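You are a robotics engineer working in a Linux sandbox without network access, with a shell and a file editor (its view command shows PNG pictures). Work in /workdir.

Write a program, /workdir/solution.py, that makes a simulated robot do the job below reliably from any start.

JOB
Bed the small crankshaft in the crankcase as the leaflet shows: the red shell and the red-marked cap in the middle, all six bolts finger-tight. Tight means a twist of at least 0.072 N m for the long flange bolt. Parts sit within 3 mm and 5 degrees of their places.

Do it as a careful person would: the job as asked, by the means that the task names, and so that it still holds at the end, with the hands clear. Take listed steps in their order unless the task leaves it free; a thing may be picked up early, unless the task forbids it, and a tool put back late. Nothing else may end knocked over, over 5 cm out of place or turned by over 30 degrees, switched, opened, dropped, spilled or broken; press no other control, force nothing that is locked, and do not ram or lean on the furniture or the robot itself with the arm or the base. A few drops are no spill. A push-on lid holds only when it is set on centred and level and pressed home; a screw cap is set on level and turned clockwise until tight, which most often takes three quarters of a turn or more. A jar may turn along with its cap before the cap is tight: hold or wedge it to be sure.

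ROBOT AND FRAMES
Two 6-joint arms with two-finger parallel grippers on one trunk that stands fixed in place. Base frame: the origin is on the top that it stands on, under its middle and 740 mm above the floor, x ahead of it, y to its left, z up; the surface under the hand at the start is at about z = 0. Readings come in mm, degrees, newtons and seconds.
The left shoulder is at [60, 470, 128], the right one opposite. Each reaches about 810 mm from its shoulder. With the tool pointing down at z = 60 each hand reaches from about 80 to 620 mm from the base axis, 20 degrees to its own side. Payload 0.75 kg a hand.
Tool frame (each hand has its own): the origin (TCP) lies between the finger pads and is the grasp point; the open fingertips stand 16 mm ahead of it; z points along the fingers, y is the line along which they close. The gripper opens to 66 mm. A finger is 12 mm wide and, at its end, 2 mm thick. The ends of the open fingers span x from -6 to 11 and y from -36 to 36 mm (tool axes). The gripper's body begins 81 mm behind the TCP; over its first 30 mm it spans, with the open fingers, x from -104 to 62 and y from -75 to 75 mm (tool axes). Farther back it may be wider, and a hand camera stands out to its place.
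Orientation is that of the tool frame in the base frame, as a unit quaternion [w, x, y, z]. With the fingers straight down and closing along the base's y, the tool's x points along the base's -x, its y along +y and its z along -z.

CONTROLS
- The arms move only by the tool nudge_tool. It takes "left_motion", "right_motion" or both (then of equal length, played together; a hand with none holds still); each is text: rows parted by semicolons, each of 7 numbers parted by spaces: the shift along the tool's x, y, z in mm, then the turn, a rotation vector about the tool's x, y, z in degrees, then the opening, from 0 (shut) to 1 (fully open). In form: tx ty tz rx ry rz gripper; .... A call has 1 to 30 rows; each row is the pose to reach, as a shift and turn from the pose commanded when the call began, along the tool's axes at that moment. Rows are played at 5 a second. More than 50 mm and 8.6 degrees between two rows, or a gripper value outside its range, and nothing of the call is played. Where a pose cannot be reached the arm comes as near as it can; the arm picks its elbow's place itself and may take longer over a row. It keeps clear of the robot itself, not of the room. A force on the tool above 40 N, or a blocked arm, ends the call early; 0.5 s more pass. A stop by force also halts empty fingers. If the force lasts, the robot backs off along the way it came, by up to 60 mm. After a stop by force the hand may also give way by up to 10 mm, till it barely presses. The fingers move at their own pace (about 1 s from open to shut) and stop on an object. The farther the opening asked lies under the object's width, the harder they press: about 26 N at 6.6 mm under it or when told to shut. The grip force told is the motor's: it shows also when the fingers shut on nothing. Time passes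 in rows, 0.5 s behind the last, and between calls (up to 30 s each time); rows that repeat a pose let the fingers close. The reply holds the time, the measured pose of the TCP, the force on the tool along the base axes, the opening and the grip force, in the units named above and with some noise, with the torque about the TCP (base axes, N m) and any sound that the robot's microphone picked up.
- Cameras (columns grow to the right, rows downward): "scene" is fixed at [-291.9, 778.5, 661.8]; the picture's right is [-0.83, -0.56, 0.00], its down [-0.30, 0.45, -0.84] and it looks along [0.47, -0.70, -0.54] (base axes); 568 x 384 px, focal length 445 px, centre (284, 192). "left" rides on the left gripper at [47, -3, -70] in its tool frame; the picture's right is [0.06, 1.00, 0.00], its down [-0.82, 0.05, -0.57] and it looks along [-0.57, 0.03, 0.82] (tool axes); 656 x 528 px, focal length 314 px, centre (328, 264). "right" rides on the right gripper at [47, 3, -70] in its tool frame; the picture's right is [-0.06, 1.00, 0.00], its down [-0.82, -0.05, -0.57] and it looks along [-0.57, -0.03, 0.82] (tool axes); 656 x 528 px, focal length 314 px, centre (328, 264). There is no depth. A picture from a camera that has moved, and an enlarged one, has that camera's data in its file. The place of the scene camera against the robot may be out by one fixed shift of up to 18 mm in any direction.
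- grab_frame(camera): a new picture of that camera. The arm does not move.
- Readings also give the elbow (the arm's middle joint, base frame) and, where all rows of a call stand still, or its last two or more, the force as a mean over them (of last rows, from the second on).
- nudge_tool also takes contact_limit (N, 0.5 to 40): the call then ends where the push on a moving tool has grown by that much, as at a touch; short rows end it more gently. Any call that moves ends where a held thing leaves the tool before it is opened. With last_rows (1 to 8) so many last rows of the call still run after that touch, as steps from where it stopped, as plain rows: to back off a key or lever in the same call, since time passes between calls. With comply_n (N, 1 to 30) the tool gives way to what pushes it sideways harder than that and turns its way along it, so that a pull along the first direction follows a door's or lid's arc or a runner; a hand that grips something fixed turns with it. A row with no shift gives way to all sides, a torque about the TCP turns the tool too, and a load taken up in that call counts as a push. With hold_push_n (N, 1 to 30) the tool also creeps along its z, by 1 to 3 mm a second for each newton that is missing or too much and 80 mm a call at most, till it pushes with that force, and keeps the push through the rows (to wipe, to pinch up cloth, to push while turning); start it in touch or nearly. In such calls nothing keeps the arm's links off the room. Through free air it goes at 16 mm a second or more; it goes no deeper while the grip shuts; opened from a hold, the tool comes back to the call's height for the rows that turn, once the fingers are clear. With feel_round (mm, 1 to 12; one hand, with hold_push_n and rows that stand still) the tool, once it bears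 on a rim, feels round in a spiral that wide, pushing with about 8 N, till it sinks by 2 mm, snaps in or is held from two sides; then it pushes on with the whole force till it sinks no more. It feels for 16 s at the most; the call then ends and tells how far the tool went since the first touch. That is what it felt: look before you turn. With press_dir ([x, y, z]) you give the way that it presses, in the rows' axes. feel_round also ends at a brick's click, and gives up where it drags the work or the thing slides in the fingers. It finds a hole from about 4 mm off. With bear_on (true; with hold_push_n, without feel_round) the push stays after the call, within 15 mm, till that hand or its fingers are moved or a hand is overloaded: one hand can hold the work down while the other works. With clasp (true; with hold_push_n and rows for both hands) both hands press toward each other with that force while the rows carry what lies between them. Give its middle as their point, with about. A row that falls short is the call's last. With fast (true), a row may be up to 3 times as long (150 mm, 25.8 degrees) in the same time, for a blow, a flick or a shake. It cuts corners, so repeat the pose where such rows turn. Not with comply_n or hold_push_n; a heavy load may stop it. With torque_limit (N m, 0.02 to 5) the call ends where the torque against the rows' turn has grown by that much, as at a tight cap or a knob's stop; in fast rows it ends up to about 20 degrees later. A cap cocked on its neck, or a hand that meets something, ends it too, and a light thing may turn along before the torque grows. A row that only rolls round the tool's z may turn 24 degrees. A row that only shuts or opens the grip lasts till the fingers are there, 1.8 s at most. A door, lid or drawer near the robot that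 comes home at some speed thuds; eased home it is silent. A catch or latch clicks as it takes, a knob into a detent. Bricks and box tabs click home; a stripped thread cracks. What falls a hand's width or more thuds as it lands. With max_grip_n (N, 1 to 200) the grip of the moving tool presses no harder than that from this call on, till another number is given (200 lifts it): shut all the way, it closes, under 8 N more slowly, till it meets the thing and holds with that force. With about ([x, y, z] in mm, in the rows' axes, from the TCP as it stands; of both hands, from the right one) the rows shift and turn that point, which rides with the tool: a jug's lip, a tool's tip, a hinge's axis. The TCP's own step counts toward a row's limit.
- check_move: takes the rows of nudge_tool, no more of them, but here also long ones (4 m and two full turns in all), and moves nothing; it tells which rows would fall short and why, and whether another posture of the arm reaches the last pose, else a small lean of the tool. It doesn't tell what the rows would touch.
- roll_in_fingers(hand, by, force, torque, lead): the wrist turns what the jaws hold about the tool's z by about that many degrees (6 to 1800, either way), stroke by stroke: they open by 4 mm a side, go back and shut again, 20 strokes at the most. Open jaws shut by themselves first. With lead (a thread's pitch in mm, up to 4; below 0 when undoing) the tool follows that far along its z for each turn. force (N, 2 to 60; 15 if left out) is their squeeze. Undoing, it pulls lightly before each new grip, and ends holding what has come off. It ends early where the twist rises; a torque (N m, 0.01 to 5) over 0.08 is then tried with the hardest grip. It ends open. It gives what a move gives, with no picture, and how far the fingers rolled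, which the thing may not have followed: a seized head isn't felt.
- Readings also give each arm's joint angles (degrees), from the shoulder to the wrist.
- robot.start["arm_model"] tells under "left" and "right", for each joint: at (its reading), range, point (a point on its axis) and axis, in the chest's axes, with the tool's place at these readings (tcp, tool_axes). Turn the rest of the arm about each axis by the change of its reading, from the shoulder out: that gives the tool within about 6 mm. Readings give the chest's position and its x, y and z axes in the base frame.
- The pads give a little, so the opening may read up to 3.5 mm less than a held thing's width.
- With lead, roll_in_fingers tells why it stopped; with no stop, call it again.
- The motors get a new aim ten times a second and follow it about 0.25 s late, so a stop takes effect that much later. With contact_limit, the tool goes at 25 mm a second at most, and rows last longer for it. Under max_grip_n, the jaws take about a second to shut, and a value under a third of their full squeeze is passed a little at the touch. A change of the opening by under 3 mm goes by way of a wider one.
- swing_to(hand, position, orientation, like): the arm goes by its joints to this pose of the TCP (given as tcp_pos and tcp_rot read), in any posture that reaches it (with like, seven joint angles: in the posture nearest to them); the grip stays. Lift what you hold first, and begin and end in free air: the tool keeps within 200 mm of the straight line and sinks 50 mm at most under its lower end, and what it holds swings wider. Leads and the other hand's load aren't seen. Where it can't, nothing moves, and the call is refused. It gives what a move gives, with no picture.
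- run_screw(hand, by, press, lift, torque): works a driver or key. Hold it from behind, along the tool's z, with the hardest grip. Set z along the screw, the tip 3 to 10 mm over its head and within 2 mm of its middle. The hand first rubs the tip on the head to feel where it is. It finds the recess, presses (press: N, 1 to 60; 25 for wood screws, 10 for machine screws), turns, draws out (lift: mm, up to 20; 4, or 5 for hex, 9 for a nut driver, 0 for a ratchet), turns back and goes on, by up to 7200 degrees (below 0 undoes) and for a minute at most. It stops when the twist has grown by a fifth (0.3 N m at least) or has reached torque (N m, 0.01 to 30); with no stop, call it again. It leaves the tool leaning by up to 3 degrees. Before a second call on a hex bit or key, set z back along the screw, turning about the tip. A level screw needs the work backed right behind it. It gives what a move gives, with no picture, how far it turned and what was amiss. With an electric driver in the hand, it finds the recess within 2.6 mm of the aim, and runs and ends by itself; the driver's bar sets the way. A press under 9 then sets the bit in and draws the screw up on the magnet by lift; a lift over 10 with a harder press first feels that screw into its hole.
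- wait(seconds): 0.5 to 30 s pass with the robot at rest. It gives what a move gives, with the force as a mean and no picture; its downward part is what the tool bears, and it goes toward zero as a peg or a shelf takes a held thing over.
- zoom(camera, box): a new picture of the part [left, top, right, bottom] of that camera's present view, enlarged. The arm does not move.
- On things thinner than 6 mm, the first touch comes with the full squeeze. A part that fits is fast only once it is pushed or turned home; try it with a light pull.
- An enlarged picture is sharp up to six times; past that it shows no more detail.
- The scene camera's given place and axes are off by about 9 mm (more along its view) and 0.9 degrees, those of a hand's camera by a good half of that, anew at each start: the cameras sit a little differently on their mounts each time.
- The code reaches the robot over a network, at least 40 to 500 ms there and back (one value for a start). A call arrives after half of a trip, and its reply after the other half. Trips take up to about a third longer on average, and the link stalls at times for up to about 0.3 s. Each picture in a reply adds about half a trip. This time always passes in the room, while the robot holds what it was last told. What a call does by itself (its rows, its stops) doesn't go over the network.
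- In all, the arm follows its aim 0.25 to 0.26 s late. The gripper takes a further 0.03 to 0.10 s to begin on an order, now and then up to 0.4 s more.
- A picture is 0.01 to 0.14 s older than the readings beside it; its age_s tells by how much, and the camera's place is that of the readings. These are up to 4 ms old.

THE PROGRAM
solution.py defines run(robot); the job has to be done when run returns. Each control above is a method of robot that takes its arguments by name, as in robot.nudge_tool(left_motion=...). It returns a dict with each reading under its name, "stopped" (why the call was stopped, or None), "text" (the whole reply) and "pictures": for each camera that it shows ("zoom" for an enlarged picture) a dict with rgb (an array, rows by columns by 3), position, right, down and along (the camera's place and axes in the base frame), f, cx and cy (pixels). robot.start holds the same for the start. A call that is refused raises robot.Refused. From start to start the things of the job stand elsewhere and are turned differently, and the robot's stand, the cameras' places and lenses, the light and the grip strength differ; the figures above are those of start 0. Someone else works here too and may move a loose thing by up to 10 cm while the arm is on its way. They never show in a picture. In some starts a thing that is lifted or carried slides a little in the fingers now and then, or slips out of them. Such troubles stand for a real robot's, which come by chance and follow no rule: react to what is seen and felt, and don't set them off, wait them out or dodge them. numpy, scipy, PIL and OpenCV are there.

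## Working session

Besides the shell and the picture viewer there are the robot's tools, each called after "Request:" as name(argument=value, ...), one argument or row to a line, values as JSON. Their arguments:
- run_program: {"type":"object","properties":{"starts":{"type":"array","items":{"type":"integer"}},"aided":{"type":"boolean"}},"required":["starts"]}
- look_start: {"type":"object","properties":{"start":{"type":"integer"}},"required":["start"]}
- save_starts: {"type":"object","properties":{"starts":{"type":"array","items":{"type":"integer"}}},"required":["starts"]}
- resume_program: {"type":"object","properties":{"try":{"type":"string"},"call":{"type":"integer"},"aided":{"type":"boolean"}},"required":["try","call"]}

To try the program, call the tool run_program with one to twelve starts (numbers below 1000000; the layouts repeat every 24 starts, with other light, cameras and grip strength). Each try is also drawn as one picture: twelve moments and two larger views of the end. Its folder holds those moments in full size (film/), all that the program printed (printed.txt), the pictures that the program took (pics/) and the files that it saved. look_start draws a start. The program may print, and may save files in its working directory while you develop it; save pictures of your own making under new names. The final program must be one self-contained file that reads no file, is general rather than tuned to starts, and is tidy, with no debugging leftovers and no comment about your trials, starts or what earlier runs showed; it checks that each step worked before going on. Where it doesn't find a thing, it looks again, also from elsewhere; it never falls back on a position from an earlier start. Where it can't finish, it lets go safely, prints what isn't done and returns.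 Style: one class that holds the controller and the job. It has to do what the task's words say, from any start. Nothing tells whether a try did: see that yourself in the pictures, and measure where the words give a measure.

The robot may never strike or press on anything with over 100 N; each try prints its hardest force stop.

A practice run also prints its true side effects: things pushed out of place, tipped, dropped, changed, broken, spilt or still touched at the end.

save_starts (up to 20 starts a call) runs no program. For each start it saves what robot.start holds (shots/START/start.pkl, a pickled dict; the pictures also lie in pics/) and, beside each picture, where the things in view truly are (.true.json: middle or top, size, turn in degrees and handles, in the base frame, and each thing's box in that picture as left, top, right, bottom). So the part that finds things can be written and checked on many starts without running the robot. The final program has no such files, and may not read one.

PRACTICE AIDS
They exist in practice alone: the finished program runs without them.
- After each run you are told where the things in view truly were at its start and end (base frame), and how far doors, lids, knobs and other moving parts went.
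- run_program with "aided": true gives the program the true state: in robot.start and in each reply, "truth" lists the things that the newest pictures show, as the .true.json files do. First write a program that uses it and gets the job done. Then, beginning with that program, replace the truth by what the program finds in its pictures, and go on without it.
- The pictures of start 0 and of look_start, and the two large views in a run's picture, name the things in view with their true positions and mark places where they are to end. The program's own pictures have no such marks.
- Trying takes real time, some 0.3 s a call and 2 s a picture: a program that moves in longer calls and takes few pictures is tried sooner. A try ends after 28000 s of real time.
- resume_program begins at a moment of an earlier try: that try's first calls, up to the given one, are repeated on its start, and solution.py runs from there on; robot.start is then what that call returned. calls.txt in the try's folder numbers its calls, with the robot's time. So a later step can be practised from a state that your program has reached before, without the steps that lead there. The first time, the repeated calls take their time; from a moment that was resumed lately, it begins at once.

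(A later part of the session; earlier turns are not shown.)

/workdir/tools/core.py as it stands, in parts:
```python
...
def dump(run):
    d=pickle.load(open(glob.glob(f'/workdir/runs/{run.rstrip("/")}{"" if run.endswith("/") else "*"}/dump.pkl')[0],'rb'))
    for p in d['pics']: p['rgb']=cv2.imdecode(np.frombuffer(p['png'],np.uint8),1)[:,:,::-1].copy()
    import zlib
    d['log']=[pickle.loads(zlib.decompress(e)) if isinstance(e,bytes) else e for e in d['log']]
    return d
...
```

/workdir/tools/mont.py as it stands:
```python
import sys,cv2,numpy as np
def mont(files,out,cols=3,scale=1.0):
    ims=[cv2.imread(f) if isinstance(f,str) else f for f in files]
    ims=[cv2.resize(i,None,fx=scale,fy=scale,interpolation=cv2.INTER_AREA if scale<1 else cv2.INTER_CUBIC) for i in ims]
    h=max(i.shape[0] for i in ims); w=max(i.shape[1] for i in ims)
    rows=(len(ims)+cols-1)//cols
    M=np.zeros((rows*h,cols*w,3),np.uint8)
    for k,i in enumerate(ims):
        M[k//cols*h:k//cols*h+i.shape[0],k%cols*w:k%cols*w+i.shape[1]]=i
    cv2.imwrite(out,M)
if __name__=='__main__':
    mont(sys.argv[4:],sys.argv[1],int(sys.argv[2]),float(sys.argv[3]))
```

Request:
run_program(
  starts=[116,115,110,114,120,121,122,123,124,125],
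  aided=true,
)

```text
start 116: the program ran to its end; ended at 3567 s after 2189 calls; force stops 0; side effects: none; picture: runs/045_start116/film.png
truly, at the start (base frame, mm): small crankshaft middle [177.0, 311.0, 42.0], turned -92.0 degrees; copper bearing shell middle [5.0, 219.0, 21.0], turned -75.0 degrees; narrow main cap middle [191.0, -144.0, 14.0], turned -105.0 degrees; red bearing shell middle [31.0, 118.0, 21.0], turned -75.0 degrees; wide main cap middle [289.0, -170.0, 14.0], turned -125.0 degrees; copper bearing shell middle [18.0, 169.0, 21.0], turned -75.0 degrees; narrow main cap middle [219.0, -258.0, 14.0], turned -98.0 degrees; long flange bolt middle [6.0, -225.0, 29.0], turned -63.0 degrees; long flange bolt middle [47.0, -203.0, 29.0], turned -63.0 degrees; long flange bolt middle [27.0, -265.0, 29.0], turned -63.0 degrees; long flange bolt middle [68.0, -244.0, 29.0], turned -63.0 degrees; long flange bolt middle [48.0, -306.0, 29.0], turned -63.0 degrees; long flange bolt middle [89.0, -285.0, 29.0], turned -63.0 degrees; grey bench bin middle [590.0, 500.0, 38.0], turned -94.0 degrees; crankshaft holder middle [177.0, 301.0, 19.0], turned -92.0 degrees; leaflet middle [385.0, 105.0, 133.0], turned -96.0 degrees
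truly, at the end (base frame, mm): small crankshaft middle [160.0, 39.0, 72.0], turned -90.0 degrees; narrow main cap middle [160.0, -36.0, 86.0], turned -89.0 degrees; wide main cap middle [160.0, 30.0, 86.0], turned -90.0 degrees; narrow main cap middle [160.0, 96.0, 86.0], turned -90.0 degrees; long flange bolt middle [186.0, 30.0, 85.0], turned -167.0 degrees; long flange bolt middle [133.0, 30.0, 85.0], turned -167.0 degrees; long flange bolt middle [187.0, -36.0, 85.0], turned -108.0 degrees; long flange bolt middle [134.0, -36.0, 85.0], turned -109.0 degrees; long flange bolt middle [186.0, 96.0, 85.0], turned -150.0 degrees; long flange bolt middle [133.0, 96.0, 85.0], turned 177.0 degrees; crankshaft holder middle [177.0, 301.0, 19.0], turned -92.0 degrees; long bolt holder middle [47.0, -256.0, 15.0], turned -63.0 degrees; shell holder middle [17.0, 180.0, 12.0], turned -75.0 degrees; leaflet middle [385.0, 105.0, 133.0], turned -96.0 degrees
132 t266  standing copper shell 0.56 [0.5 -1.1 0.0 0.0 -0.0 0.1] at [2.7 215.9 30.4]
194 t367  held copper shell 0.9 [2.5 0.1 -4.4 0.1 -6.8 -0.1]
211 t393 LEVEL copper shell 9.13
401 t694 taken narrow cap False 66.2
405 t699  standing narrow cap 0.0 [-12.0 -1.6 0.0 0.0 -0.0 6.0] at [204.2 -146.1 0.1]
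407 t701 taken narrow cap False 66.2
616 t1025  held bolt 0.68 [-0.2 -0.2 3.5 -5.2 2.7 -0.0]
674 t1109  hole None
728 t1187  hole [-3.0 -0.0 0.0]
814 t1323  held bolt 0.75 [-0.7 -0.0 -0.5 -0.0 11.1 -0.0]
850 t1375  hole [-0.0 1.3 -0.0]
872 t1410 INSPECT bolt [-26.5 66.0 36.0] 0.84 None
888 t1438 FOUND bolt [63.5 101.4 7.9] up [1.0 0.0 0.1]
953 t1545 FOUND bolt [63.6 101.4 6.4] up [1.0 0.0 0.1]
990 t1615 FOUND bolt [63.5 101.4 6.0] up [1.0 0.0 0.1]
1020 t1677 FOUND bolt [63.7 101.5 5.8] up [1.0 0.0 0.1]
1050 t1739 FOUND bolt [63.4 101.3 7.3] up [1.0 0.0 0.1]
1083 t1805 FOUND bolt [63.7 101.4 6.1] up [1.0 0.0 0.1]
1117 t1871 FOUND bolt [64.3 101.6 5.6] up [1.0 0.0 0.1]
1165 t1969 FOUND bolt [291.0 -457.7 7.5] up [1.0 -0.0 0.1]
1238 t2088 FOUND bolt [48.9 -308.4 44.9] up [0.0 -0.0 1.0]
Done: the crankshaft is bedded and all six bolts are finger-tight.
real 2309 cpu 135 MB 258

start 115: the program ran to its end; ended at 2572 s after 1767 calls; force stops 0; side effects: none; picture: runs/045_start115/film.png
truly, at the start (base frame, mm): small crankshaft middle [255.0, 417.0, 42.0], turned -96.0 degrees; copper bearing shell middle [118.0, 353.0, 21.0], turned -106.0 degrees; narrow main cap middle [260.0, -197.0, 14.0], turned -86.0 degrees; red bearing shell middle [88.0, 253.0, 21.0], turned -106.0 degrees; wide main cap middle [277.0, -57.0, 14.0], turned -62.0 degrees; copper bearing shell middle [103.0, 303.0, 21.0], turned -106.0 degrees; narrow main cap middle [116.0, -286.0, 14.0], turned -107.0 degrees; long flange bolt middle [102.0, -100.0, 29.0], turned -124.0 degrees; long flange bolt middle [140.0, -125.0, 29.0], turned -124.0 degrees; long flange bolt middle [76.0, -138.0, 29.0], turned -124.0 degrees; long flange bolt middle [114.0, -164.0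, 29.0], turned -124.0 degrees; long flange bolt middle [51.0, -176.0, 29.0], turned -124.0 degrees; long flange bolt middle [89.0, -202.0, 29.0], turned -124.0 degrees; leaflet middle [463.0, -11.0, 133.0], turned -94.0 degrees; crankshaft holder middle [254.0, 407.0, 19.0], turned -96.0 degrees; long bolt holder middle [95.0, -151.0, 15.0], turned -124.0 degrees
truly, at the end (base frame, mm): small crankshaft middle [160.0, 90.0, 72.0], turned -90.0 degrees; narrow main cap middle [160.0, 14.0, 86.0], turned -91.0 degrees; wide main cap middle [160.0, 80.0, 86.0], turned -90.0 degrees; narrow main cap middle [160.0, 146.0, 86.0], turned -90.0 degrees; long flange bolt middle [133.0, 14.0, 85.0], turned 132.0 degrees; long flange bolt middle [187.0, 14.0, 85.0], turned -167.0 degrees; long flange bolt middle [133.0, 80.0, 85.0], turned -166.0 degrees; long flange bolt middle [187.0, 80.0, 85.0], turned -167.0 degrees; long flange bolt middle [133.0, 146.0, 85.0], turned 135.0 degrees; shell holder middle [104.0, 302.0, 12.0], turned -107.0 degrees; long bolt holder middle [95.0, -151.0, 15.0], turned -124.0 degrees; crankshaft holder middle [255.0, 407.0, 19.0], turned -96.0 degrees; leaflet middle [463.0, -11.0, 133.0], turned -94.0 degrees
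214 t314 SLID shell holder [22.7 -19.7 0.0 0.0 0.0 -20.0] True
214 t314 taken copper shell False 65.7
313 t472 SLID shell holder [-29.4 12.4 0.0 0.0 0.0 19.8] True
842 t1234  held bolt 0.65 [0.0 -0.1 3.8 2.6 -0.3 0.2]
Done: the crankshaft is bedded and all six bolts are finger-tight.
real 1760 cpu 84 MB 260

start 110: the program ran to its end; ended at 2684 s after 1648 calls; force stops 0; side effects: none; picture: runs/045_start110/film.png
truly, at the start (base frame, mm): small crankshaft middle [200.0, 296.0, 42.0], turned -91.0 degrees; copper bearing shell middle [113.0, 354.0, 21.0], turned -119.0 degrees; narrow main cap middle [94.0, -141.0, 14.0], turned -97.0 degrees; red bearing shell middle [64.0, 263.0, 21.0], turned -119.0 degrees; wide main cap middle [218.0, -178.0, 14.0], turned -98.0 degrees; copper bearing shell middle [88.0, 309.0, 21.0], turned -119.0 degrees; narrow main cap middle [170.0, -290.0, 14.0], turned -85.0 degrees; long flange bolt middle [-1.0, -220.0, 29.0], turned -79.0 degrees; long flange bolt middle [44.0, -211.0, 29.0], turned -79.0 degrees; long flange bolt middle [8.0, -265.0, 29.0], turned -79.0 degrees; long flange bolt middle [53.0, -256.0, 29.0], turned -79.0 degrees; long flange bolt middle [17.0, -310.0, 29.0], turned -79.0 degrees; long flange bolt middle [62.0, -301.0, 29.0], turned -79.0 degrees; leaflet middle [417.0, -90.0, 133.0], turned -88.0 degrees; crankshaft holder middle [200.0, 286.0, 19.0], turned -91.0 degrees; shell holder middle [88.0, 309.0, 12.0], turned -119.0 degrees
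truly, at the end (base frame, mm): small crankshaft middle [160.0, 39.0, 72.0], turned -90.0 degrees; narrow main cap middle [160.0, -37.0, 86.0], turned -90.0 degrees; wide main cap middle [160.0, 30.0, 86.0], turned -90.0 degrees; narrow main cap middle [160.0, 96.0, 86.0], turned -90.0 degrees; long flange bolt middle [187.0, 30.0, 85.0], turned -125.0 degrees; long flange bolt middle [134.0, 30.0, 85.0], turned -106.0 degrees; long flange bolt middle [187.0, -36.0, 85.0], turned -105.0 degrees; long flange bolt middle [134.0, -36.0, 85.0], turned -106.0 degrees; long flange bolt middle [187.0, 96.0, 85.0], turned -65.0 degrees; long flange bolt middle [134.0, 96.0, 85.0], turned -109.0 degrees; crankshaft holder middle [203.0, 286.0, 19.0], turned -92.0 degrees; shell holder middle [89.0, 308.0, 12.0], turned -119.0 degrees; long bolt holder middle [30.0, -260.0, 15.0], turned -79.0 degrees; leaflet middle [417.0, -90.0, 133.0], turned -88.0 degrees
166 t292 SLID shell holder [8.5 -28.8 0.0 0.0 0.0 -20.0] True
166 t292 taken copper shell False 65.6
269 t466 SLID shell holder [-18.8 24.3 0.0 0.0 0.0 19.6] True
293 t508 >> row 7 (left hand): the held thing left the tool; the commanded pose is now 
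304 t522 FOUND crankshaft [208.2 286.2 41.0] up [-0.1 0.0 1.0]
326 t571  held crankshaft 0.83 [0.1 -0.1 -5.0 -0.4 5.3 -0.7]
731 t1212  held bolt 0.75 [-0.1 0.0 -3.7 -0.0 1.3 -0.0]
834 t1375 >> row 11 (right hand): the held thing left the tool; the commanded pose is no
835 t1376 taken bolt False 0.3
846 t1392 FOUND bolt [3.9 -261.9 43.7] up [0.0 0.0 1.0]
910 t1498  held bolt 0.71 [0.1 0.0 -3.1 -0.0 1.7 -0.0]
Done: the crankshaft is bedded and all six bolts are finger-tight.
real 1785 cpu 93 MB 260

start 114: the program ran to its end; ended at 3314 s after 2069 calls; force stops 1, the hardest at 40 N; side effects: none; picture: runs/045_start114/film.png
truly, at the start (base frame, mm): small crankshaft middle [201.0, 326.0, 42.0], turned -105.0 degrees; copper bearing shell middle [-8.0, 265.0, 21.0], turned -84.0 degrees; narrow main cap middle [322.0, -267.0, 14.0], turned -119.0 degrees; red bearing shell middle [3.0, 161.0, 21.0], turned -84.0 degrees; wide main cap middle [181.0, -228.0, 14.0], turned -107.0 degrees; copper bearing shell middle [-2.0, 213.0, 21.0], turned -84.0 degrees; narrow main cap middle [115.0, -356.0, 14.0], turned -97.0 degrees; long flange bolt middle [13.0, -197.0, 29.0], turned -59.0 degrees; long flange bolt middle [52.0, -173.0, 29.0], turned -59.0 degrees; long flange bolt middle [36.0, -236.0, 29.0], turned -59.0 degrees; long flange bolt middle [76.0, -213.0, 29.0], turned -59.0 degrees; long flange bolt middle [60.0, -276.0, 29.0], turned -59.0 degrees; long flange bolt middle [99.0, -252.0, 29.0], turned -59.0 degrees; grey bench bin middle [590.0, 450.0, 38.0], turned -94.0 degrees; crankshaft holder middle [199.0, 317.0, 19.0], turned -105.0 degrees; leaflet middle [405.0, 85.0, 133.0], turned -99.0 degrees
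truly, at the end (base frame, mm): small crankshaft middle [160.0, -10.0, 72.0], turned -90.0 degrees; copper bearing shell middle [160.0, -88.0, 63.0], turned -90.0 degrees; narrow main cap middle [160.0, 46.0, 86.0], turned -89.0 degrees; wide main cap middle [160.0, -20.0, 86.0], turned -90.0 degrees; narrow main cap middle [160.0, -85.0, 86.0], turned -90.0 degrees; long flange bolt middle [187.0, -20.0, 85.0], turned -101.0 degrees; long flange bolt middle [134.0, -20.0, 85.0], turned -45.0 degrees; long flange bolt middle [187.0, 46.0, 85.0], turned -45.0 degrees; long flange bolt middle [134.0, 46.0, 85.0], turned -45.0 degrees; long flange bolt middle [187.0, -86.0, 85.0], turned -44.0 degrees; long flange bolt middle [134.0, -86.0, 85.0], turned -49.0 degrees; crankshaft holder middle [199.0, 317.0, 19.0], turned -105.0 degrees; long bolt holder middle [58.0, -218.0, 15.0], turned -59.0 degrees; shell holder middle [-2.0, 214.0, 12.0], turned -84.0 degrees; leaflet middle [405.0, 85.0, 133.0], turned -99.0 degrees
192 t373 LEVEL copper shell -9.96
332 t595 >> row 3 (left hand): the force on the tool passed its limit at 40 N (the read
409 t716 DRAG True
409 t716 taken narrow cap False 65.7
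458 t795 DRAG True
458 t795 taken narrow cap False 66.2
506 t871 DRAG True
506 t871 taken narrow cap False 65.6
555 t949 DRAG True
555 t949 taken narrow cap False 65.9
1171 t1870  hole [-1.5 -0.0 0.0]
Done: the crankshaft is bedded and all six bolts are finger-tight.
real 2011 cpu 82 MB 261

start 120: the program ran to its end; ended at 2456 s after 1399 calls; force stops 0; side effects: none; picture: runs/045_start120/film.png
truly, at the start (base frame, mm): small crankshaft middle [281.0, 310.0, 42.0], turned -94.0 degrees; copper bearing shell middle [51.0, 317.0, 21.0], turned -54.0 degrees; narrow main cap middle [226.0, -263.0, 14.0], turned -58.0 degrees; red bearing shell middle [112.0, 232.0, 21.0], turned -54.0 degrees; wide main cap middle [248.0, -192.0, 14.0], turned -120.0 degrees; copper bearing shell middle [82.0, 274.0, 21.0], turned -54.0 degrees; narrow main cap middle [206.0, -374.0, 14.0], turned -69.0 degrees; long flange bolt middle [25.0, -214.0, 29.0], turned -83.0 degrees; long flange bolt middle [71.0, -208.0, 29.0], turned -83.0 degrees; long flange bolt middle [31.0, -260.0, 29.0], turned -83.0 degrees; long flange bolt middle [76.0, -254.0, 29.0], turned -83.0 degrees; long flange bolt middle [37.0, -305.0, 29.0], turned -83.0 degrees; long flange bolt middle [82.0, -299.0, 29.0], turned -83.0 degrees; grey bench bin middle [590.0, 450.0, 38.0], turned -94.0 degrees; crankshaft holder middle [280.0, 301.0, 19.0], turned -94.0 degrees; leaflet middle [430.0, -146.0, 133.0], turned -97.0 degrees
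truly, at the end (base frame, mm): small crankshaft middle [160.0, -10.0, 72.0], turned -90.0 degrees; narrow main cap middle [160.0, 46.0, 86.0], turned -90.0 degrees; red bearing shell middle [160.0, -20.0, 63.0], turned -90.0 degrees; wide main cap middle [160.0, -20.0, 86.0], turned -90.0 degrees; narrow main cap middle [160.0, -86.0, 86.0], turned -89.0 degrees; long flange bolt middle [187.0, -20.0, 85.0], turned -128.0 degrees; long flange bolt middle [134.0, -20.0, 85.0], turned -109.0 degrees; long flange bolt middle [186.0, 46.0, 85.0], turned -146.0 degrees; long flange bolt middle [133.0, 46.0, 85.0], turned -169.0 degrees; long flange bolt middle [187.0, -86.0, 85.0], turned -46.0 degrees; long flange bolt middle [134.0, -86.0, 85.0], turned -170.0 degrees; shell holder middle [80.0, 272.0, 12.0], turned -54.0 degrees; long bolt holder middle [53.0, -256.0, 15.0], turned -83.0 degrees; crankshaft holder middle [280.0, 301.0, 19.0], turned -94.0 degrees; leaflet middle [430.0, -146.0, 133.0], turned -97.0 degrees
162 t313 SLID shell holder [-9.2 -11.8 0.0 0.0 0.0 20.0] True
162 t313 taken copper shell False 66.0
277 t519 SLID shell holder [15.2 8.3 0.0 0.0 0.0 -19.3] True
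Done: the crankshaft is bedded and all six bolts are finger-tight.
real 1579 cpu 70 MB 258

start 121: the program ran to its end; ended at 2333 s after 1568 calls; force stops 2, the hardest at 40 N; side effects: none; picture: runs/045_start121/film.png
truly, at the start (base frame, mm): small crankshaft middle [233.0, 312.0, 42.0], turned -103.0 degrees; copper bearing shell middle [75.0, 246.0, 21.0], turned -121.0 degrees; narrow main cap middle [159.0, -199.0, 14.0], turned -110.0 degrees; red bearing shell middle [21.0, 157.0, 21.0], turned -121.0 degrees; wide main cap middle [268.0, -183.0, 14.0], turned -59.0 degrees; copper bearing shell middle [48.0, 202.0, 21.0], turned -121.0 degrees; narrow main cap middle [229.0, -263.0, 14.0], turned -63.0 degrees; long flange bolt middle [-5.0, -180.0, 29.0], turned -74.0 degrees; long flange bolt middle [39.0, -167.0, 29.0], turned -74.0 degrees; long flange bolt middle [7.0, -224.0, 29.0], turned -74.0 degrees; long flange bolt middle [51.0, -211.0, 29.0], turned -74.0 degrees; long flange bolt middle [19.0, -268.0, 29.0], turned -74.0 degrees; long flange bolt middle [64.0, -256.0, 29.0], turned -74.0 degrees; leaflet middle [469.0, -54.0, 133.0], turned -91.0 degrees; crankshaft holder middle [231.0, 303.0, 19.0], turned -103.0 degrees; shell holder middle [48.0, 202.0, 12.0], turned -121.0 degrees
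truly, at the end (base frame, mm): small crankshaft middle [160.0, -11.0, 72.0], turned -90.0 degrees; narrow main cap middle [160.0, 46.0, 86.0], turned -90.0 degrees; wide main cap middle [160.0, -20.0, 86.0], turned -90.0 degrees; narrow main cap middle [160.0, -86.0, 86.0], turned -90.0 degrees; long flange bolt middle [187.0, -20.0, 85.0], turned -164.0 degrees; long flange bolt middle [134.0, -20.0, 85.0], turned -105.0 degrees; long flange bolt middle [186.0, 46.0, 85.0], turned -161.0 degrees; long flange bolt middle [133.0, 46.0, 85.0], turned -105.0 degrees; long flange bolt middle [187.0, -86.0, 85.0], turned -103.0 degrees; long flange bolt middle [134.0, -86.0, 85.0], turned -107.0 degrees; crankshaft holder middle [231.0, 303.0, 19.0], turned -102.0 degrees; long bolt holder middle [29.0, -218.0, 15.0], turned -74.0 degrees; shell holder middle [49.0, 202.0, 12.0], turned -121.0 degrees; leaflet middle [469.0, -54.0, 133.0], turned -91.0 degrees
229 t395 LEVEL copper shell -18.58
281 t474 >> row 3 (left hand): the force on the tool passed its limit at 40 N (the read
300 t497 >> row 3 (left hand): the force on the tool passed its limit at 40 N (the read
371 t600  held narrow cap 0.81 [-1.0 -0.1 0.5 0.0 3.3 -0.3]
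560 t855 LEVEL crankshaft -2.58
1012 t1519  run in False 540 free 0.11 max 0.12
1139 t1687  run in True 1764 free 0.1 max 0.15
Done: the crankshaft is bedded and all six bolts are finger-tight.
real 1635 cpu 75 MB 258

start 122: the program ran to its end; ended at 2292 s after 1445 calls; force stops 0; side effects: none; picture: runs/045_start122/film.png
truly, at the start (base frame, mm): small crankshaft middle [237.0, 268.0, 42.0], turned -117.0 degrees; copper bearing shell middle [80.0, 209.0, 21.0], turned -119.0 degrees; narrow main cap middle [167.0, -288.0, 14.0], turned -65.0 degrees; red bearing shell middle [30.0, 118.0, 21.0], turned -119.0 degrees; wide main cap middle [200.0, -190.0, 14.0], turned -75.0 degrees; copper bearing shell middle [55.0, 164.0, 21.0], turned -119.0 degrees; narrow main cap middle [255.0, -371.0, 14.0], turned -51.0 degrees; grey bench bin middle [590.0, 450.0, 38.0], turned -94.0 degrees; crankshaft holder middle [232.0, 260.0, 19.0], turned -117.0 degrees
truly, at the end (base frame, mm): small crankshaft middle [160.0, -11.0, 72.0], turned -90.0 degrees; narrow main cap middle [160.0, -86.0, 86.0], turned -90.0 degrees; wide main cap middle [160.0, -20.0, 86.0], turned -90.0 degrees; narrow main cap middle [160.0, 46.0, 86.0], turned -90.0 degrees; long flange bolt middle [187.0, -20.0, 85.0], turned -102.0 degrees; long flange bolt middle [186.0, 46.0, 85.0], turned -107.0 degrees; long flange bolt middle [133.0, 46.0, 85.0], turned -150.0 degrees; long flange bolt middle [187.0, -86.0, 85.0], turned -48.0 degrees; long bolt holder middle [52.0, -265.0, 15.0], turned -76.0 degrees; crankshaft holder middle [235.0, 256.0, 19.0], turned -122.0 degrees; shell holder middle [55.0, 164.0, 12.0], turned -119.0 degrees; leaflet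 middle [398.0, -81.0, 133.0], turned -82.0 degrees
263 t463 >> row 10 (left hand): the held thing left the tool; the commanded pose is now
264 t464 taken crankshaft False 0.1
275 t480 FOUND crankshaft [236.0 255.8 42.1] up [0.1 -0.0 1.0]
301 t531  held crankshaft 0.86 [0.5 0.1 -0.5 -0.0 -10.3 0.2]
Done: the crankshaft is bedded and all six bolts are finger-tight.
real 1549 cpu 84 MB 258

start 123: the program ran to its end; ended at 2703 s after 1726 calls; force stops 0; side effects: none; picture: runs/045_start123/film.png
truly, at the start (base frame, mm): small crankshaft middle [231.0, 415.0, 42.0], turned -65.0 degrees; copper bearing shell middle [38.0, 258.0, 21.0], turned -95.0 degrees; narrow main cap middle [207.0, -182.0, 14.0], turned -77.0 degrees; red bearing shell middle [29.0, 155.0, 21.0], turned -95.0 degrees; wide main cap middle [257.0, -88.0, 14.0], turned -109.0 degrees; copper bearing shell middle [34.0, 206.0, 21.0], turned -95.0 degrees; narrow main cap middle [202.0, -272.0, 14.0], turned -62.0 degrees; long flange bolt middle [71.0, -195.0, 29.0], turned -102.0 degrees; leaflet middle [460.0, 8.0, 133.0], turned -103.0 degrees; long bolt holder middle [48.0, -190.0, 15.0], turned -102.0 degrees; crankshaft holder middle [235.0, 406.0, 19.0], turned -65.0 degrees; shell holder middle [34.0, 206.0, 12.0], turned -95.0 degrees
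truly, at the end (base frame, mm): small crankshaft middle [160.0, 89.0, 72.0], turned -90.0 degrees; narrow main cap middle [160.0, 14.0, 86.0], turned -90.0 degrees; wide main cap middle [160.0, 80.0, 86.0], turned -90.0 degrees; narrow main cap middle [160.0, 146.0, 86.0], turned -90.0 degrees; long flange bolt middle [133.0, 14.0, 85.0], turned -109.0 degrees; long flange bolt middle [186.0, 14.0, 85.0], turned -104.0 degrees; long flange bolt middle [133.0, 80.0, 85.0], turned -110.0 degrees; long flange bolt middle [186.0, 80.0, 85.0], turned -105.0 degrees; long flange bolt middle [133.0, 146.0, 85.0], turned -107.0 degrees; crankshaft holder middle [235.0, 406.0, 19.0], turned -65.0 degrees; long bolt holder middle [48.0, -190.0, 15.0], turned -102.0 degrees; shell holder middle [34.0, 206.0, 12.0], turned -95.0 degrees; leaflet middle [460.0, 8.0, 133.0], turned -103.0 degrees
217 t397 LEVEL copper shell -18.54
612 t997 LEVEL crankshaft -3.9
708 t1148  held bolt 0.79 [-0.4 0.0 5.0 0.0 -1.2 0.1]
Done: the crankshaft is bedded and all six bolts are finger-tight.
real 1830 cpu 85 MB 258

start 124: the program ran to its end; ended at 2191 s after 1408 calls; force stops 1, the hardest at 40 N; side effects: none; picture: runs/045_start124/film.png
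truly, at the start (base frame, mm): small crankshaft middle [210.0, 255.0, 42.0], turned -103.0 degrees; copper bearing shell middle [61.0, 310.0, 21.0], turned -120.0 degrees; narrow main cap middle [226.0, -237.0, 14.0], turned -83.0 degrees; red bearing shell middle [9.0, 220.0, 21.0], turned -120.0 degrees; wide main cap middle [228.0, -172.0, 14.0], turned -68.0 degrees; copper bearing shell middle [35.0, 265.0, 21.0], turned -120.0 degrees; narrow main cap middle [278.0, -371.0, 14.0], turned -115.0 degrees; long flange bolt middle [54.0, -261.0, 29.0], turned -65.0 degrees; long flange bolt middle [96.0, -241.0, 29.0], turned -65.0 degrees; long flange bolt middle [74.0, -303.0, 29.0], turned -65.0 degrees; long flange bolt middle [116.0, -283.0, 29.0], turned -65.0 degrees; long flange bolt middle [94.0, -344.0, 29.0], turned -65.0 degrees; grey bench bin middle [590.0, 450.0, 38.0], turned -94.0 degrees; long bolt holder middle [95.0, -293.0, 15.0], turned -65.0 degrees; crankshaft holder middle [208.0, 246.0, 19.0], turned -103.0 degrees; leaflet middle [450.0, -66.0, 133.0], turned -105.0 degrees
truly, at the end (base frame, mm): small crankshaft middle [160.0, -11.0, 72.0], turned -90.0 degrees; narrow main cap middle [160.0, 46.0, 86.0], turned -90.0 degrees; wide main cap middle [160.0, -20.0, 86.0], turned -90.0 degrees; narrow main cap middle [160.0, -85.0, 86.0], turned -90.0 degrees; long flange bolt middle [187.0, -20.0, 85.0], turned -107.0 degrees; long flange bolt middle [134.0, -20.0, 85.0], turned -166.0 degrees; long flange bolt middle [186.0, 46.0, 85.0], turned -107.0 degrees; long flange bolt middle [133.0, 46.0, 85.0], turned -107.0 degrees; long flange bolt middle [187.0, -86.0, 85.0], turned -167.0 degrees; long bolt holder middle [95.0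, -292.0, 15.0], turned -64.0 degrees; crankshaft holder middle [208.0, 246.0, 19.0], turned -103.0 degrees; shell holder middle [40.0, 250.0, 12.0], turned -120.0 degrees; leaflet middle [450.0, -66.0, 133.0], turned -105.0 degrees
156 t292 SLID shell holder [11.9 -9.2 0.0 0.0 0.0 0.0] True
156 t292 taken copper shell False 65.5
292 t504 >> row 3 (left hand): the force on the tool passed its limit at 40 N (the read
Done: the crankshaft is bedded and all six bolts are finger-tight.
real 1450 cpu 70 MB 260

start 125: the program ran to its end; ended at 2355 s after 1485 calls; force stops 0; side effects: none; picture: runs/045_start125/film.png
truly, at the start (base frame, mm): small crankshaft middle [277.0, 236.0, 42.0], turned -88.0 degrees; copper bearing shell middle [20.0, 250.0, 21.0], turned -84.0 degrees; narrow main cap middle [294.0, -288.0, 14.0], turned -81.0 degrees; red bearing shell middle [32.0, 146.0, 21.0], turned -84.0 degrees; wide main cap middle [298.0, -160.0, 14.0], turned -68.0 degrees; copper bearing shell middle [26.0, 198.0, 21.0], turned -84.0 degrees; narrow main cap middle [250.0, -363.0, 14.0], turned -79.0 degrees; long flange bolt middle [16.0, -206.0, 29.0], turned -115.0 degrees; long flange bolt middle [-3.0, -248.0, 29.0], turned -115.0 degrees; long flange bolt middle [38.0, -268.0, 29.0], turned -115.0 degrees; long flange bolt middle [-23.0, -289.0, 29.0], turned -115.0 degrees; long flange bolt middle [19.0, -309.0, 29.0], turned -115.0 degrees; grey bench bin middle [590.0, 450.0, 38.0], turned -94.0 degrees; crankshaft holder middle [277.0, 227.0, 19.0], turned -88.0 degrees
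truly, at the end (base frame, mm): small crankshaft middle [160.0, -11.0, 72.0], turned -90.0 degrees; narrow main cap middle [160.0, 46.0, 86.0], turned -90.0 degrees; wide main cap middle [160.0, -20.0, 86.0], turned -90.0 degrees; narrow main cap middle [160.0, -86.0, 86.0], turned -90.0 degrees; long flange bolt middle [187.0, -20.0, 85.0], turned -107.0 degrees; long flange bolt middle [133.0, 46.0, 85.0], turned -108.0 degrees; long flange bolt middle [186.0, 46.0, 85.0], turned -106.0 degrees; long flange bolt middle [187.0, -86.0, 85.0], turned -103.0 degrees; long bolt holder middle [17.0, -256.0, 15.0], turned -115.0 degrees; crankshaft holder middle [279.0, 227.0, 19.0], turned -88.0 degrees; shell holder middle [26.0, 198.0, 12.0], turned -84.0 degrees; leaflet middle [463.0, -107.0, 133.0], turned -91.0 degrees
239 t438 >> row 12 (left hand): the held thing left the tool; the commanded pose is now
240 t439 taken crankshaft False 0.0
251 t454 FOUND crankshaft [282.0 223.6 41.9] up [-0.0 -0.0 1.0]
985 t1584  run in False 1440 free 0.09 max 0.11
1074 t1706  run in True 864 free 0.09 max 0.15
Done: the crankshaft is bedded and all six bolts are finger-tight.
real 1563 cpu 91 MB 258
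```

```bash
cd /workdir; cat > /tmp/q.py <<'E'
import sys; sys.path.insert(0,'tools')
from core import *
for run,lo,hi in (('045_start114/',322,334),('045_start121/',270,302),('045_start124/',282,294)):
  d=dump(run); print(run)
  for n,c,a,r in d['log']:
    if lo<=n<=hi and 'left_tcp_pos' in r:
        rows=a.get('left_motion','').split(';')
        b=[(t['centre'],t['yaw'],t['tilt']) for t in r.get('truth') or [] if t['name']=='small crankshaft']
        print(n,c[:5],len(rows),r['left_tcp_pos'],r['left_ft_force'],' '.join(f'{float(v):.1f}' for v in rows[0].split()[:6]),b,'STOP' if r.get('stopped') else '')
E
python3 /tmp/q.py
```

```text
045_start114/
322 nudge 3 [165.7, -17.0, 130.3] [-0.7, -0.5, -16.2] -0.1 0.5 -16.6 1.8 -0.4 -0.0 [([160.0, -10.0, 104.0], -90.0, 0)] 
323 nudge 3 [166.0, -18.3, 130.8] [1.7, -9.1, -12.9] -0.1 0.1 -17.9 2.0 -0.5 -0.0 [([160.0, -11.0, 105.0], -90.0, 0)] 
324 nudge 3 [166.1, -18.3, 131.1] [2.5, -7.9, -13.0] -0.0 0.1 0.2 -0.0 -0.0 0.0 [([160.0, -11.0, 105.0], -90.0, 0)] 
325 nudge 3 [165.7, -16.5, 131.5] [-0.6, 4.5, -16.5] 0.5 2.3 2.6 -0.6 0.1 -0.0 [([160.0, -9.0, 105.0], -90.0, 0)] 
326 nudge 3 [165.7, -16.7, 131.8] [-0.4, 4.5, -16.3] 0.6 2.1 2.9 -0.5 0.1 0.0 [([160.0, -9.0, 106.0], -90.0, 0)] 
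327 nudge 3 [165.9, -17.5, 127.2] [-0.8, 3.7, -17.2] 1.0 2.7 20.7 -2.5 0.6 0.0 [([160.0, -10.0, 101.0], -90.0, 1)] 
328 nudge 3 [165.7, -18.8, 126.3] [3.5, -19.3, -11.9] 0.6 3.2 -12.5 1.1 -0.3 -0.0 [([160.0, -11.0, 100.0], -90.0, 0)] 
329 nudge 3 [166.1, -17.9, 123.3] [2.8, -15.8, -14.2] 0.5 3.8 -15.2 1.3 -0.4 -0.0 [([160.0, -10.0, 97.0], -90.0, 1)] 
330 nudge 3 [165.7, -18.7, 125.5] [5.0, -24.4, -11.8] 3.1 -3.0 -24.4 2.9 -0.7 0.4 [([159.0, -11.0, 99.0], -90.0, 0)] 
331 nudge 3 [167.0, -18.7, 128.3] [3.9, -19.0, -13.0] -4.6 -0.9 -25.1 2.9 -0.8 -0.5 [([161.0, -11.0, 102.0], -90.0, 0)] 
332 nudge 3 [165.7, -17.2, 122.2] [0.1, -1.1, -7.5] 4.2 2.7 -19.5 1.8 -0.4 0.4 [([159.0, -10.0, 96.0], -90.0, 1)] STOP
333 swing 1 [165.7, -17.2, 121.9] [-0.4, -0.2, -13.3]  [([159.0, -10.0, 96.0], -90.0, 1)] 
334 nudge 7 [166.0, -18.3, 109.9] [1.7, -9.4, -11.7] 2.1 1.0 -8.6 0.9 -0.3 -0.3 [([160.0, -11.0, 83.0], -89.0, 0)] 
045_start121/
270 nudge 3 [233.9, 304.8, 69.0] [-1.1, 0.6, -9.4] -1.0 -1.2 -2.0 0.2 -0.3 -0.1 [([233.0, 312.0, 42.0], -102.0, 0)] 
271 nudge 12 [234.7, 306.1, 112.6] [0.2, 0.1, -11.8] -4.1 -2.1 -8.0 1.0 -1.4 0.2 [([235.0, 313.0, 85.0], -103.0, 0)] 
272 nudge 7 [234.3, 306.3, 195.3] [-1.5, 0.5, -9.8] -3.0 -0.8 -9.6 1.0 -1.6 0.1 [([235.0, 313.0, 168.0], -103.0, 1)] 
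273 nudge 19 [165.2, -15.8, 189.9] [1.6, -5.9, -12.7] -2.8 -3.2 0.4 -0.2 0.1 -0.1 [([160.0, -11.0, 162.0], -90.0, 1)] 
274 nudge 6 [165.0, -16.9, 138.7] [2.5, -13.2, -11.2] 0.9 2.8 -7.4 0.6 -0.1 0.1 [([160.0, -12.0, 110.0], -90.0, 1)] 
275 wait 1 [165.2, -16.7, 138.9] [3.1, -12.2, -11.8]  [([161.0, -12.0, 110.0], -90.0, 1)] 
277 nudge 5 [165.1, -15.6, 126.1] [2.7, -11.8, -12.3] 2.3 0.9 -5.6 0.5 -0.3 -0.1 [([160.0, -10.0, 98.0], -90.0, 1)] 
278 nudge 3 [165.0, -15.5, 126.5] [1.0, -5.8, -13.7] 3.2 0.3 -14.7 1.6 -0.2 0.3 [([160.0, -10.0, 98.0], -90.0, 1)] 
279 nudge 3 [163.4, -15.3, 126.8] [1.5, -2.3, -15.4] 3.8 0.4 -19.5 2.1 -0.3 0.4 [([159.0, -10.0, 99.0], -90.0, 1)] 
280 nudge 3 [165.7, -15.4, 127.1] [2.2, -13.0, -12.2] -2.2 3.6 -18.2 1.8 -0.3 -0.3 [([161.0, -10.0, 99.0], -90.0, 1)] 
281 nudge 3 [165.2, -14.9, 122.0] [0.1, 0.7, -7.7] 3.1 3.2 -18.7 1.8 -0.4 0.5 [([161.0, -10.0, 94.0], -90.0, 1)] STOP
282 swing 1 [165.4, -15.1, 120.8] [2.5, -5.5, -12.3]  [([161.0, -10.0, 92.0], -90.0, 0)] 
283 nudge 6 [164.9, -14.6, 107.5] [-1.3, 5.6, -17.8] 0.5 1.9 -8.4 0.9 -0.0 0.1 [([160.0, -10.0, 79.0], -90.0, 0)] 
284 wait 1 [164.9, -14.6, 107.9] [-1.5, 5.9, -17.1]  [([160.0, -10.0, 79.0], -90.0, 0)] 
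286 nudge 4 [165.2, -15.3, 102.5] [-0.1, 0.4, -15.5] 1.4 -1.6 13.9 -1.4 0.2 0.6 [([161.0, -10.0, 74.0], -90.0, 0)] 
287 nudge 3 [165.1, -16.0, 103.0] [1.9, -8.2, -12.1] 2.6 -0.3 -14.8 1.6 -0.4 -0.1 [([161.0, -11.0, 75.0], -90.0, 0)] 
288 nudge 3 [165.1, -16.0, 103.3] [2.2, -11.3, -10.1] 3.3 -0.2 -16.7 1.7 -0.4 -0.0 [([161.0, -11.0, 75.0], -90.0, 0)] 
289 nudge 3 [164.3, -15.4, 105.3] [-2.6, 6.6, -17.3] 3.7 -0.1 -18.7 1.9 -0.5 -0.0 [([160.0, -10.0, 77.0], -90.0, 1)] 
290 nudge 3 [164.2, -16.3, 105.8] [0.4, -4.6, -13.5] 3.5 1.5 -15.5 1.6 -0.4 0.5 [([160.0, -11.0, 77.0], -90.0, 1)] 
291 nudge 3 [165.4, -15.4, 103.7] [3.5, -16.1, -12.7] -2.5 3.4 -16.3 1.6 -0.1 -1.0 [([161.0, -10.0, 75.0], -90.0, 0)] 
292 nudge 3 [165.1, -15.1, 104.0] [2.7, -15.5, -12.9] 3.3 0.0 -20.4 2.2 -0.5 -0.1 [([161.0, -10.0, 76.0], -90.0, 0)] 
293 nudge 3 [164.6, -14.9, 102.0] [4.6, -22.6, -11.6] 3.9 -3.3 -25.2 3.1 -0.3 0.4 [([160.0, -10.0, 74.0], -90.0, 0)] 
294 nudge 3 [164.5, -15.1, 102.3] [4.6, -17.7, -12.7] 3.3 -3.7 -26.5 3.2 -0.6 0.5 [([160.0, -10.0, 74.0], -90.0, 1)] 
295 nudge 3 [165.1, -15.0, 106.2] [1.4, -4.0, -14.7] -3.7 -3.1 -27.5 3.4 -0.4 -0.4 [([161.0, -10.0, 78.0], -90.0, 1)] 
296 nudge 3 [164.2, -15.5, 106.6] [0.9, -1.9, -14.4] 4.7 2.7 -16.7 1.7 -0.1 0.5 [([160.0, -10.0, 78.0], -90.0, 0)] 
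297 nudge 5 [164.4, -14.9, 102.1] [1.4, -2.7, -16.9] -0.4 4.2 16.1 -2.1 0.4 -0.4 [([160.0, -10.0, 74.0], -90.0, 0)] 
298 nudge 3 [164.5, -16.0, 105.1] [2.8, -10.1, -13.5] 3.0 -4.2 -5.3 0.9 -0.1 0.9 [([160.0, -11.0, 77.0], -90.0, 1)] 
299 nudge 3 [164.4, -15.2, 101.8] [-1.2, -0.1, -19.1] -2.4 5.9 26.8 -3.4 0.6 -1.0 [([160.0, -10.0, 73.0], -90.0, 0)] 
300 nudge 3 [164.2, -15.2, 100.3] [-0.1, -3.9, 0.2] 3.7 3.3 -15.9 1.5 -0.3 0.4 [([160.0, -10.0, 72.0], -90.0, 0)] STOP
301 swing 1 [164.2, -15.0, 100.4] [-1.1, 5.2, -15.6]  [([160.0, -10.0, 72.0], -90.0, 0)] 
302 nudge 4 [164.5, -15.7, 100.8] [2.5, -14.2, -10.5] -0.2 3.5 -14.3 1.3 -0.1 -0.2 [([160.0, -11.0, 72.0], -90.0, 1)] 
045_start124/
282 nudge 3 [166.9, -14.3, 128.8] [-0.6, 2.3, -16.0] 4.3 -1.2 13.4 -1.5 0.3 0.5 [([161.0, -10.0, 101.0], -90.0, 1)] 
283 nudge 3 [165.9, -15.2, 128.9] [1.9, -10.4, -12.4] 5.8 1.0 -10.2 1.0 0.0 0.5 [([160.0, -11.0, 101.0], -90.0, 0)] 
284 nudge 3 [165.6, -13.4, 128.5] [-0.6, 1.7, -17.2] 0.3 3.3 -12.2 1.0 -0.4 0.0 [([160.0, -9.0, 101.0], -90.0, 1)] 
285 nudge 3 [166.4, -15.6, 132.4] [1.9, -9.2, -13.7] -0.1 -1.8 -20.4 2.6 -0.6 0.0 [([161.0, -11.0, 105.0], -90.0, 0)] 
286 nudge 3 [166.3, -15.2, 131.7] [3.0, -6.0, -14.4] 0.4 2.4 -14.3 1.4 -0.4 0.0 [([161.0, -11.0, 104.0], -90.0, 0)] 
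287 nudge 3 [166.7, -15.5, 131.6] [2.7, -15.9, -11.9] 0.7 2.5 -14.8 1.5 -0.4 0.0 [([161.0, -11.0, 104.0], -90.0, 0)] 
288 nudge 3 [166.1, -14.4, 130.3] [3.3, -14.3, -13.6] 1.7 2.8 -15.2 1.5 -0.1 -0.0 [([160.0, -10.0, 102.0], -90.0, 0)] 
289 nudge 3 [165.9, -15.3, 130.5] [3.8, -15.1, -12.9] 0.2 0.8 -19.2 2.1 -0.5 -0.0 [([160.0, -11.0, 103.0], -90.0, 0)] 
290 nudge 3 [166.4, -14.2, 131.1] [1.3, -6.6, -15.9] -0.7 -0.9 -23.1 2.6 -0.9 0.0 [([160.0, -10.0, 103.0], -90.0, 0)] 
291 nudge 3 [166.6, -13.7, 132.1] [4.6, -18.8, -13.4] -0.3 -1.6 -23.7 2.9 -0.7 0.0 [([161.0, -9.0, 104.0], -90.0, 0)] 
292 nudge 3 [166.0, -13.2, 125.6] [-0.1, -0.4, -6.8] 1.0 0.2 -20.5 2.4 -0.4 0.0 [([160.0, -8.0, 98.0], -90.0, 1)] STOP
293 swing 1 [166.3, -14.3, 125.5] [1.8, -11.2, -10.2]  [([160.0, -10.0, 98.0], -90.0, 0)] 
294 nudge 7 [165.8, -14.4, 108.6] [0.3, -3.8, -13.0] -0.6 0.8 10.1 -0.9 0.3 -0.3 [([160.0, -10.0, 81.0], -90.0, 0)] 
```

```bash
cd /workdir; for r in runs/044_start* runs/045_start*; do echo -n "${r#runs/}: "; awk '/taken crankshaft True/{f=1} /INSPECT crankshaft/{f=0} f&&/settle/{printf "%s/%s ", substr($4,1,1),$5}' $r/notes.txt; echo; done; sed -n '/^def sag_and_friction/,/^def /p' src/p5_arm.py
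```

```text
044_start110: T/0 T/2 T/3 T/3 T/21 T/5 T/4 T/2 
044_start111: T/27 T/8 T/6 
044_start112: T/8 T/6 T/12 
044_start113: T/3 T/2 T/0 
044_start114: T/2 T/12 T/0 
044_start115: T/7 T/2 T/9 
044_start116: T/3 T/2 T/9 
044_start117: F/7 T/14 T/2 
044_start118: T/3 T/2 T/7 
044_start119: T/21 T/2 T/4 
045_start110: T/2 T/1 T/18 T/3 T/0 
045_start114: F/30 T/5 T/9 
045_start115: T/6 T/16 T/6 
045_start116: T/2 T/2 T/3 
045_start120: T/2 T/8 T/16 
045_start121: F/5 T/10 F/4 
045_start122: T/17 T/6 T/8 
045_start123: T/6 T/0 T/2 
045_start124: F/13 T/3 T/2 
045_start125: T/7 T/4 T/3 
def sag_and_friction(hand, joints, load=0.0):
    """How far gravity pulls each joint past its aim, and how far friction lets it trail; load in N."""
    out = np.hypot(*(joint_frames(hand, joints)[-1][:2, 3] - SHOULDER[hand][:2]))
    loaded = -0.0146 * load * tool_jacobian(hand, joints)[2] * (0, 1, 1, 0, 0, 0)
    return (np.array((0, 0.0032 * out - 0.42, 0.5, 0, 0, 0)) + loaded,
            np.array((0.28, 0.22 + 0.0007 * out, 0.38, 0.14, 0.1, 0.21)) + np.abs(loaded) * (0, 0.37, 0.09, 0, 0, 0))


def pointing_down(position, yaw=0.0, pitch=0.0):
```

```bash
cd /workdir; awk '($1>=600 && $1<=895)' runs/045_start116/notes.txt | grep -v "case \[" | cut -c1-130 | head -90
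```

```text
608 t1012   settle True 13 [0.2 -0.3 -0.2 -0.1 0.0 0.1] z 126.29
612 t1019  grasp True 11.9
612 t1019 taken bolt True 11.9
616 t1025  held bolt 0.68 [-0.2 -0.2 3.5 -5.2 2.7 -0.0]
621 t1032   settle True 0 [0.3 -0.1 -0.4 0.2 -0.0 0.2] z 158.78
623 t1036   settle True 0 [0.3 -0.2 0.6 -0.0 -0.0 0.1] z 158.78
631 t1047   settle True 6 [-0.3 -0.1 -0.3 -0.0 -0.0 0.0] z 158.78
645 t1066   settle False 12 [-0.4 -0.1 1.0 -0.2 -0.0 -0.1] z 158.78
658 t1085   settle True 11 [0.2 -0.0 -0.1 -0.1 0.1 0.1] z 158.77
665 t1095   settle True 5 [0.2 -0.1 -0.1 -0.1 -0.0 -0.1] z 158.78
672 t1105   settle True 5 [-0.2 0.3 0.1 0.1 0.1 0.2] z 158.78
674 t1109  hole None
678 t1114  held bolt 0.74 [0.0 0.3 0.5 0.0 0.7 0.0]
686 t1126   settle True 3 [-0.3 0.1 0.9 -0.2 -0.0 -0.1] z 158.46
690 t1132   settle True 2 [0.1 -0.1 -0.3 0.0 -0.0 -0.0] z 158.46
704 t1152   settle False 12 [0.2 0.6 -0.3 0.2 -0.0 -0.0] z 158.46
715 t1167   settle True 9 [-0.3 0.3 -0.8 0.1 0.1 0.0] z 158.45
721 t1176   settle True 4 [0.1 0.3 0.3 0.1 -0.1 -0.1] z 158.47
727 t1185   settle True 4 [0.1 0.1 0.3 -0.0 0.1 -0.1] z 158.46
728 t1187  hole [-3.0 -0.0 0.0]
730 t1190   settle True 1 [-0.4 0.1 -1.1 0.1 0.1 -0.0] z 131.46
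731 t1192  let go at [21.0 64.8 39.8] gap 11.8 F [0.3, -2.4, 4.0]
737 t1200 INSPECT bolt [26.5 66.0 36.0] 0.75 [0.1 0.2 -0.1 -0.0 0.0 -39.0]
737 t1200 MARK install bolt
737 t1200 TAKE right bolt [90.6 -286.4 44.6]
743 t1211  standing bolt holder 0.77 [-0.1 -0.3 0.3 -0.1 0.0 0.0] at [48.7 -257.1 0.9]
747 t1216  standing bolt 0.8 [0.5 0.5 -0.0 0.0 -0.0 1.2] at [90.8 -286.1 44.5]
756 t1229   settle True 7 [0.0 -0.6 0.1 -0.1 -0.0 -0.2] z 80.45
762 t1237   settle True 5 [-0.1 -0.0 0.2 0.0 0.0 -0.2] z 64.45
765 t1243  grasp True 12.1
765 t1243 taken bolt True 12.1
769 t1249  held bolt 0.79 [-0.2 -0.1 0.0 -0.1 0.2 -0.0]
781 t1267   settle True 7 [-0.3 0.2 -0.0 0.1 -0.1 -0.0] z 162.07
782 t1269  hole [0.0 0.0 0.0]
784 t1273   settle True 1 [-0.2 -0.3 -1.2 -0.3 0.1 -0.0] z 135.07
785 t1275  let go at [-28.7 -0.1 40.1] gap 12.1 F [1.6, 5.7, 0.8]
791 t1283 INSPECT bolt [-26.5 0.0 36.0] 0.81 [0.2 0.3 -0.2 -0.0 -0.0 -3.1]
791 t1283 TAKE left bolt [132.9 28.9 107.8]
799 t1298  standing bolt 0.91 [-0.6 0.2 -0.0 0.0 -0.0 3.5] at [132.4 29.2 107.8]
804 t1306   settle True 3 [-0.3 -0.5 -0.4 -0.1 0.1 0.2] z 143.84
806 t1310   settle True 1 [-0.1 -0.3 -0.3 -0.2 -0.0 -0.2] z 127.84
810 t1317  grasp True 11.6
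810 t1317 taken bolt True 11.6
814 t1323  held bolt 0.75 [-0.7 -0.0 -0.5 -0.0 11.1 -0.0]
826 t1340   settle True 7 [-0.1 0.2 -0.4 0.0 0.1 0.1] z 162.31
830 t1346   settle True 2 [0.1 0.3 0.3 0.1 -0.0 0.0] z 162.31
844 t1365   settle False 12 [-0.1 0.7 -0.4 0.2 -0.0 -0.1] z 162.31
849 t1373   settle True 3 [0.3 -0.1 1.0 -0.1 -0.3 -0.3] z 162.31
850 t1375  hole [-0.0 1.3 -0.0]
855 t1383   settle False 4 [7.7 4.2 -16.0 2.5 -0.1 0.8] z 135.31
856 t1386  let go at [-38.0 60.7 62.5] gap 11.6 F [-6.4, 6.2, 21.8]
872 t1410 INSPECT bolt [-26.5 66.0 36.0] 0.84 None
872 t1410 MARK hunt
879 t1420  examined [131.9 94.6 82.0] 0.32 [130.0 93.5 108.5] up [-0.0 0.0 1.0]
882 t1426  guesses [[42, 95, 10], [339, -34, 27], [270, -4, 8]]
888 t1438  examined [41.9 95.1 9.8] 0.64 [63.5 101.4 7.9] up [1.0 -0.0 0.1]
888 t1438 FOUND bolt [63.5 101.4 7.9] up [1.0 0.0 0.1]
892 t1449  standing bolt holder 0.78 [0.2 0.4 0.7 0.0 0.1 -0.0] at [48.6 -256.6 1.1]
895 t1456  regrasps 4 spot [290.0 -460.0 0.0]
```

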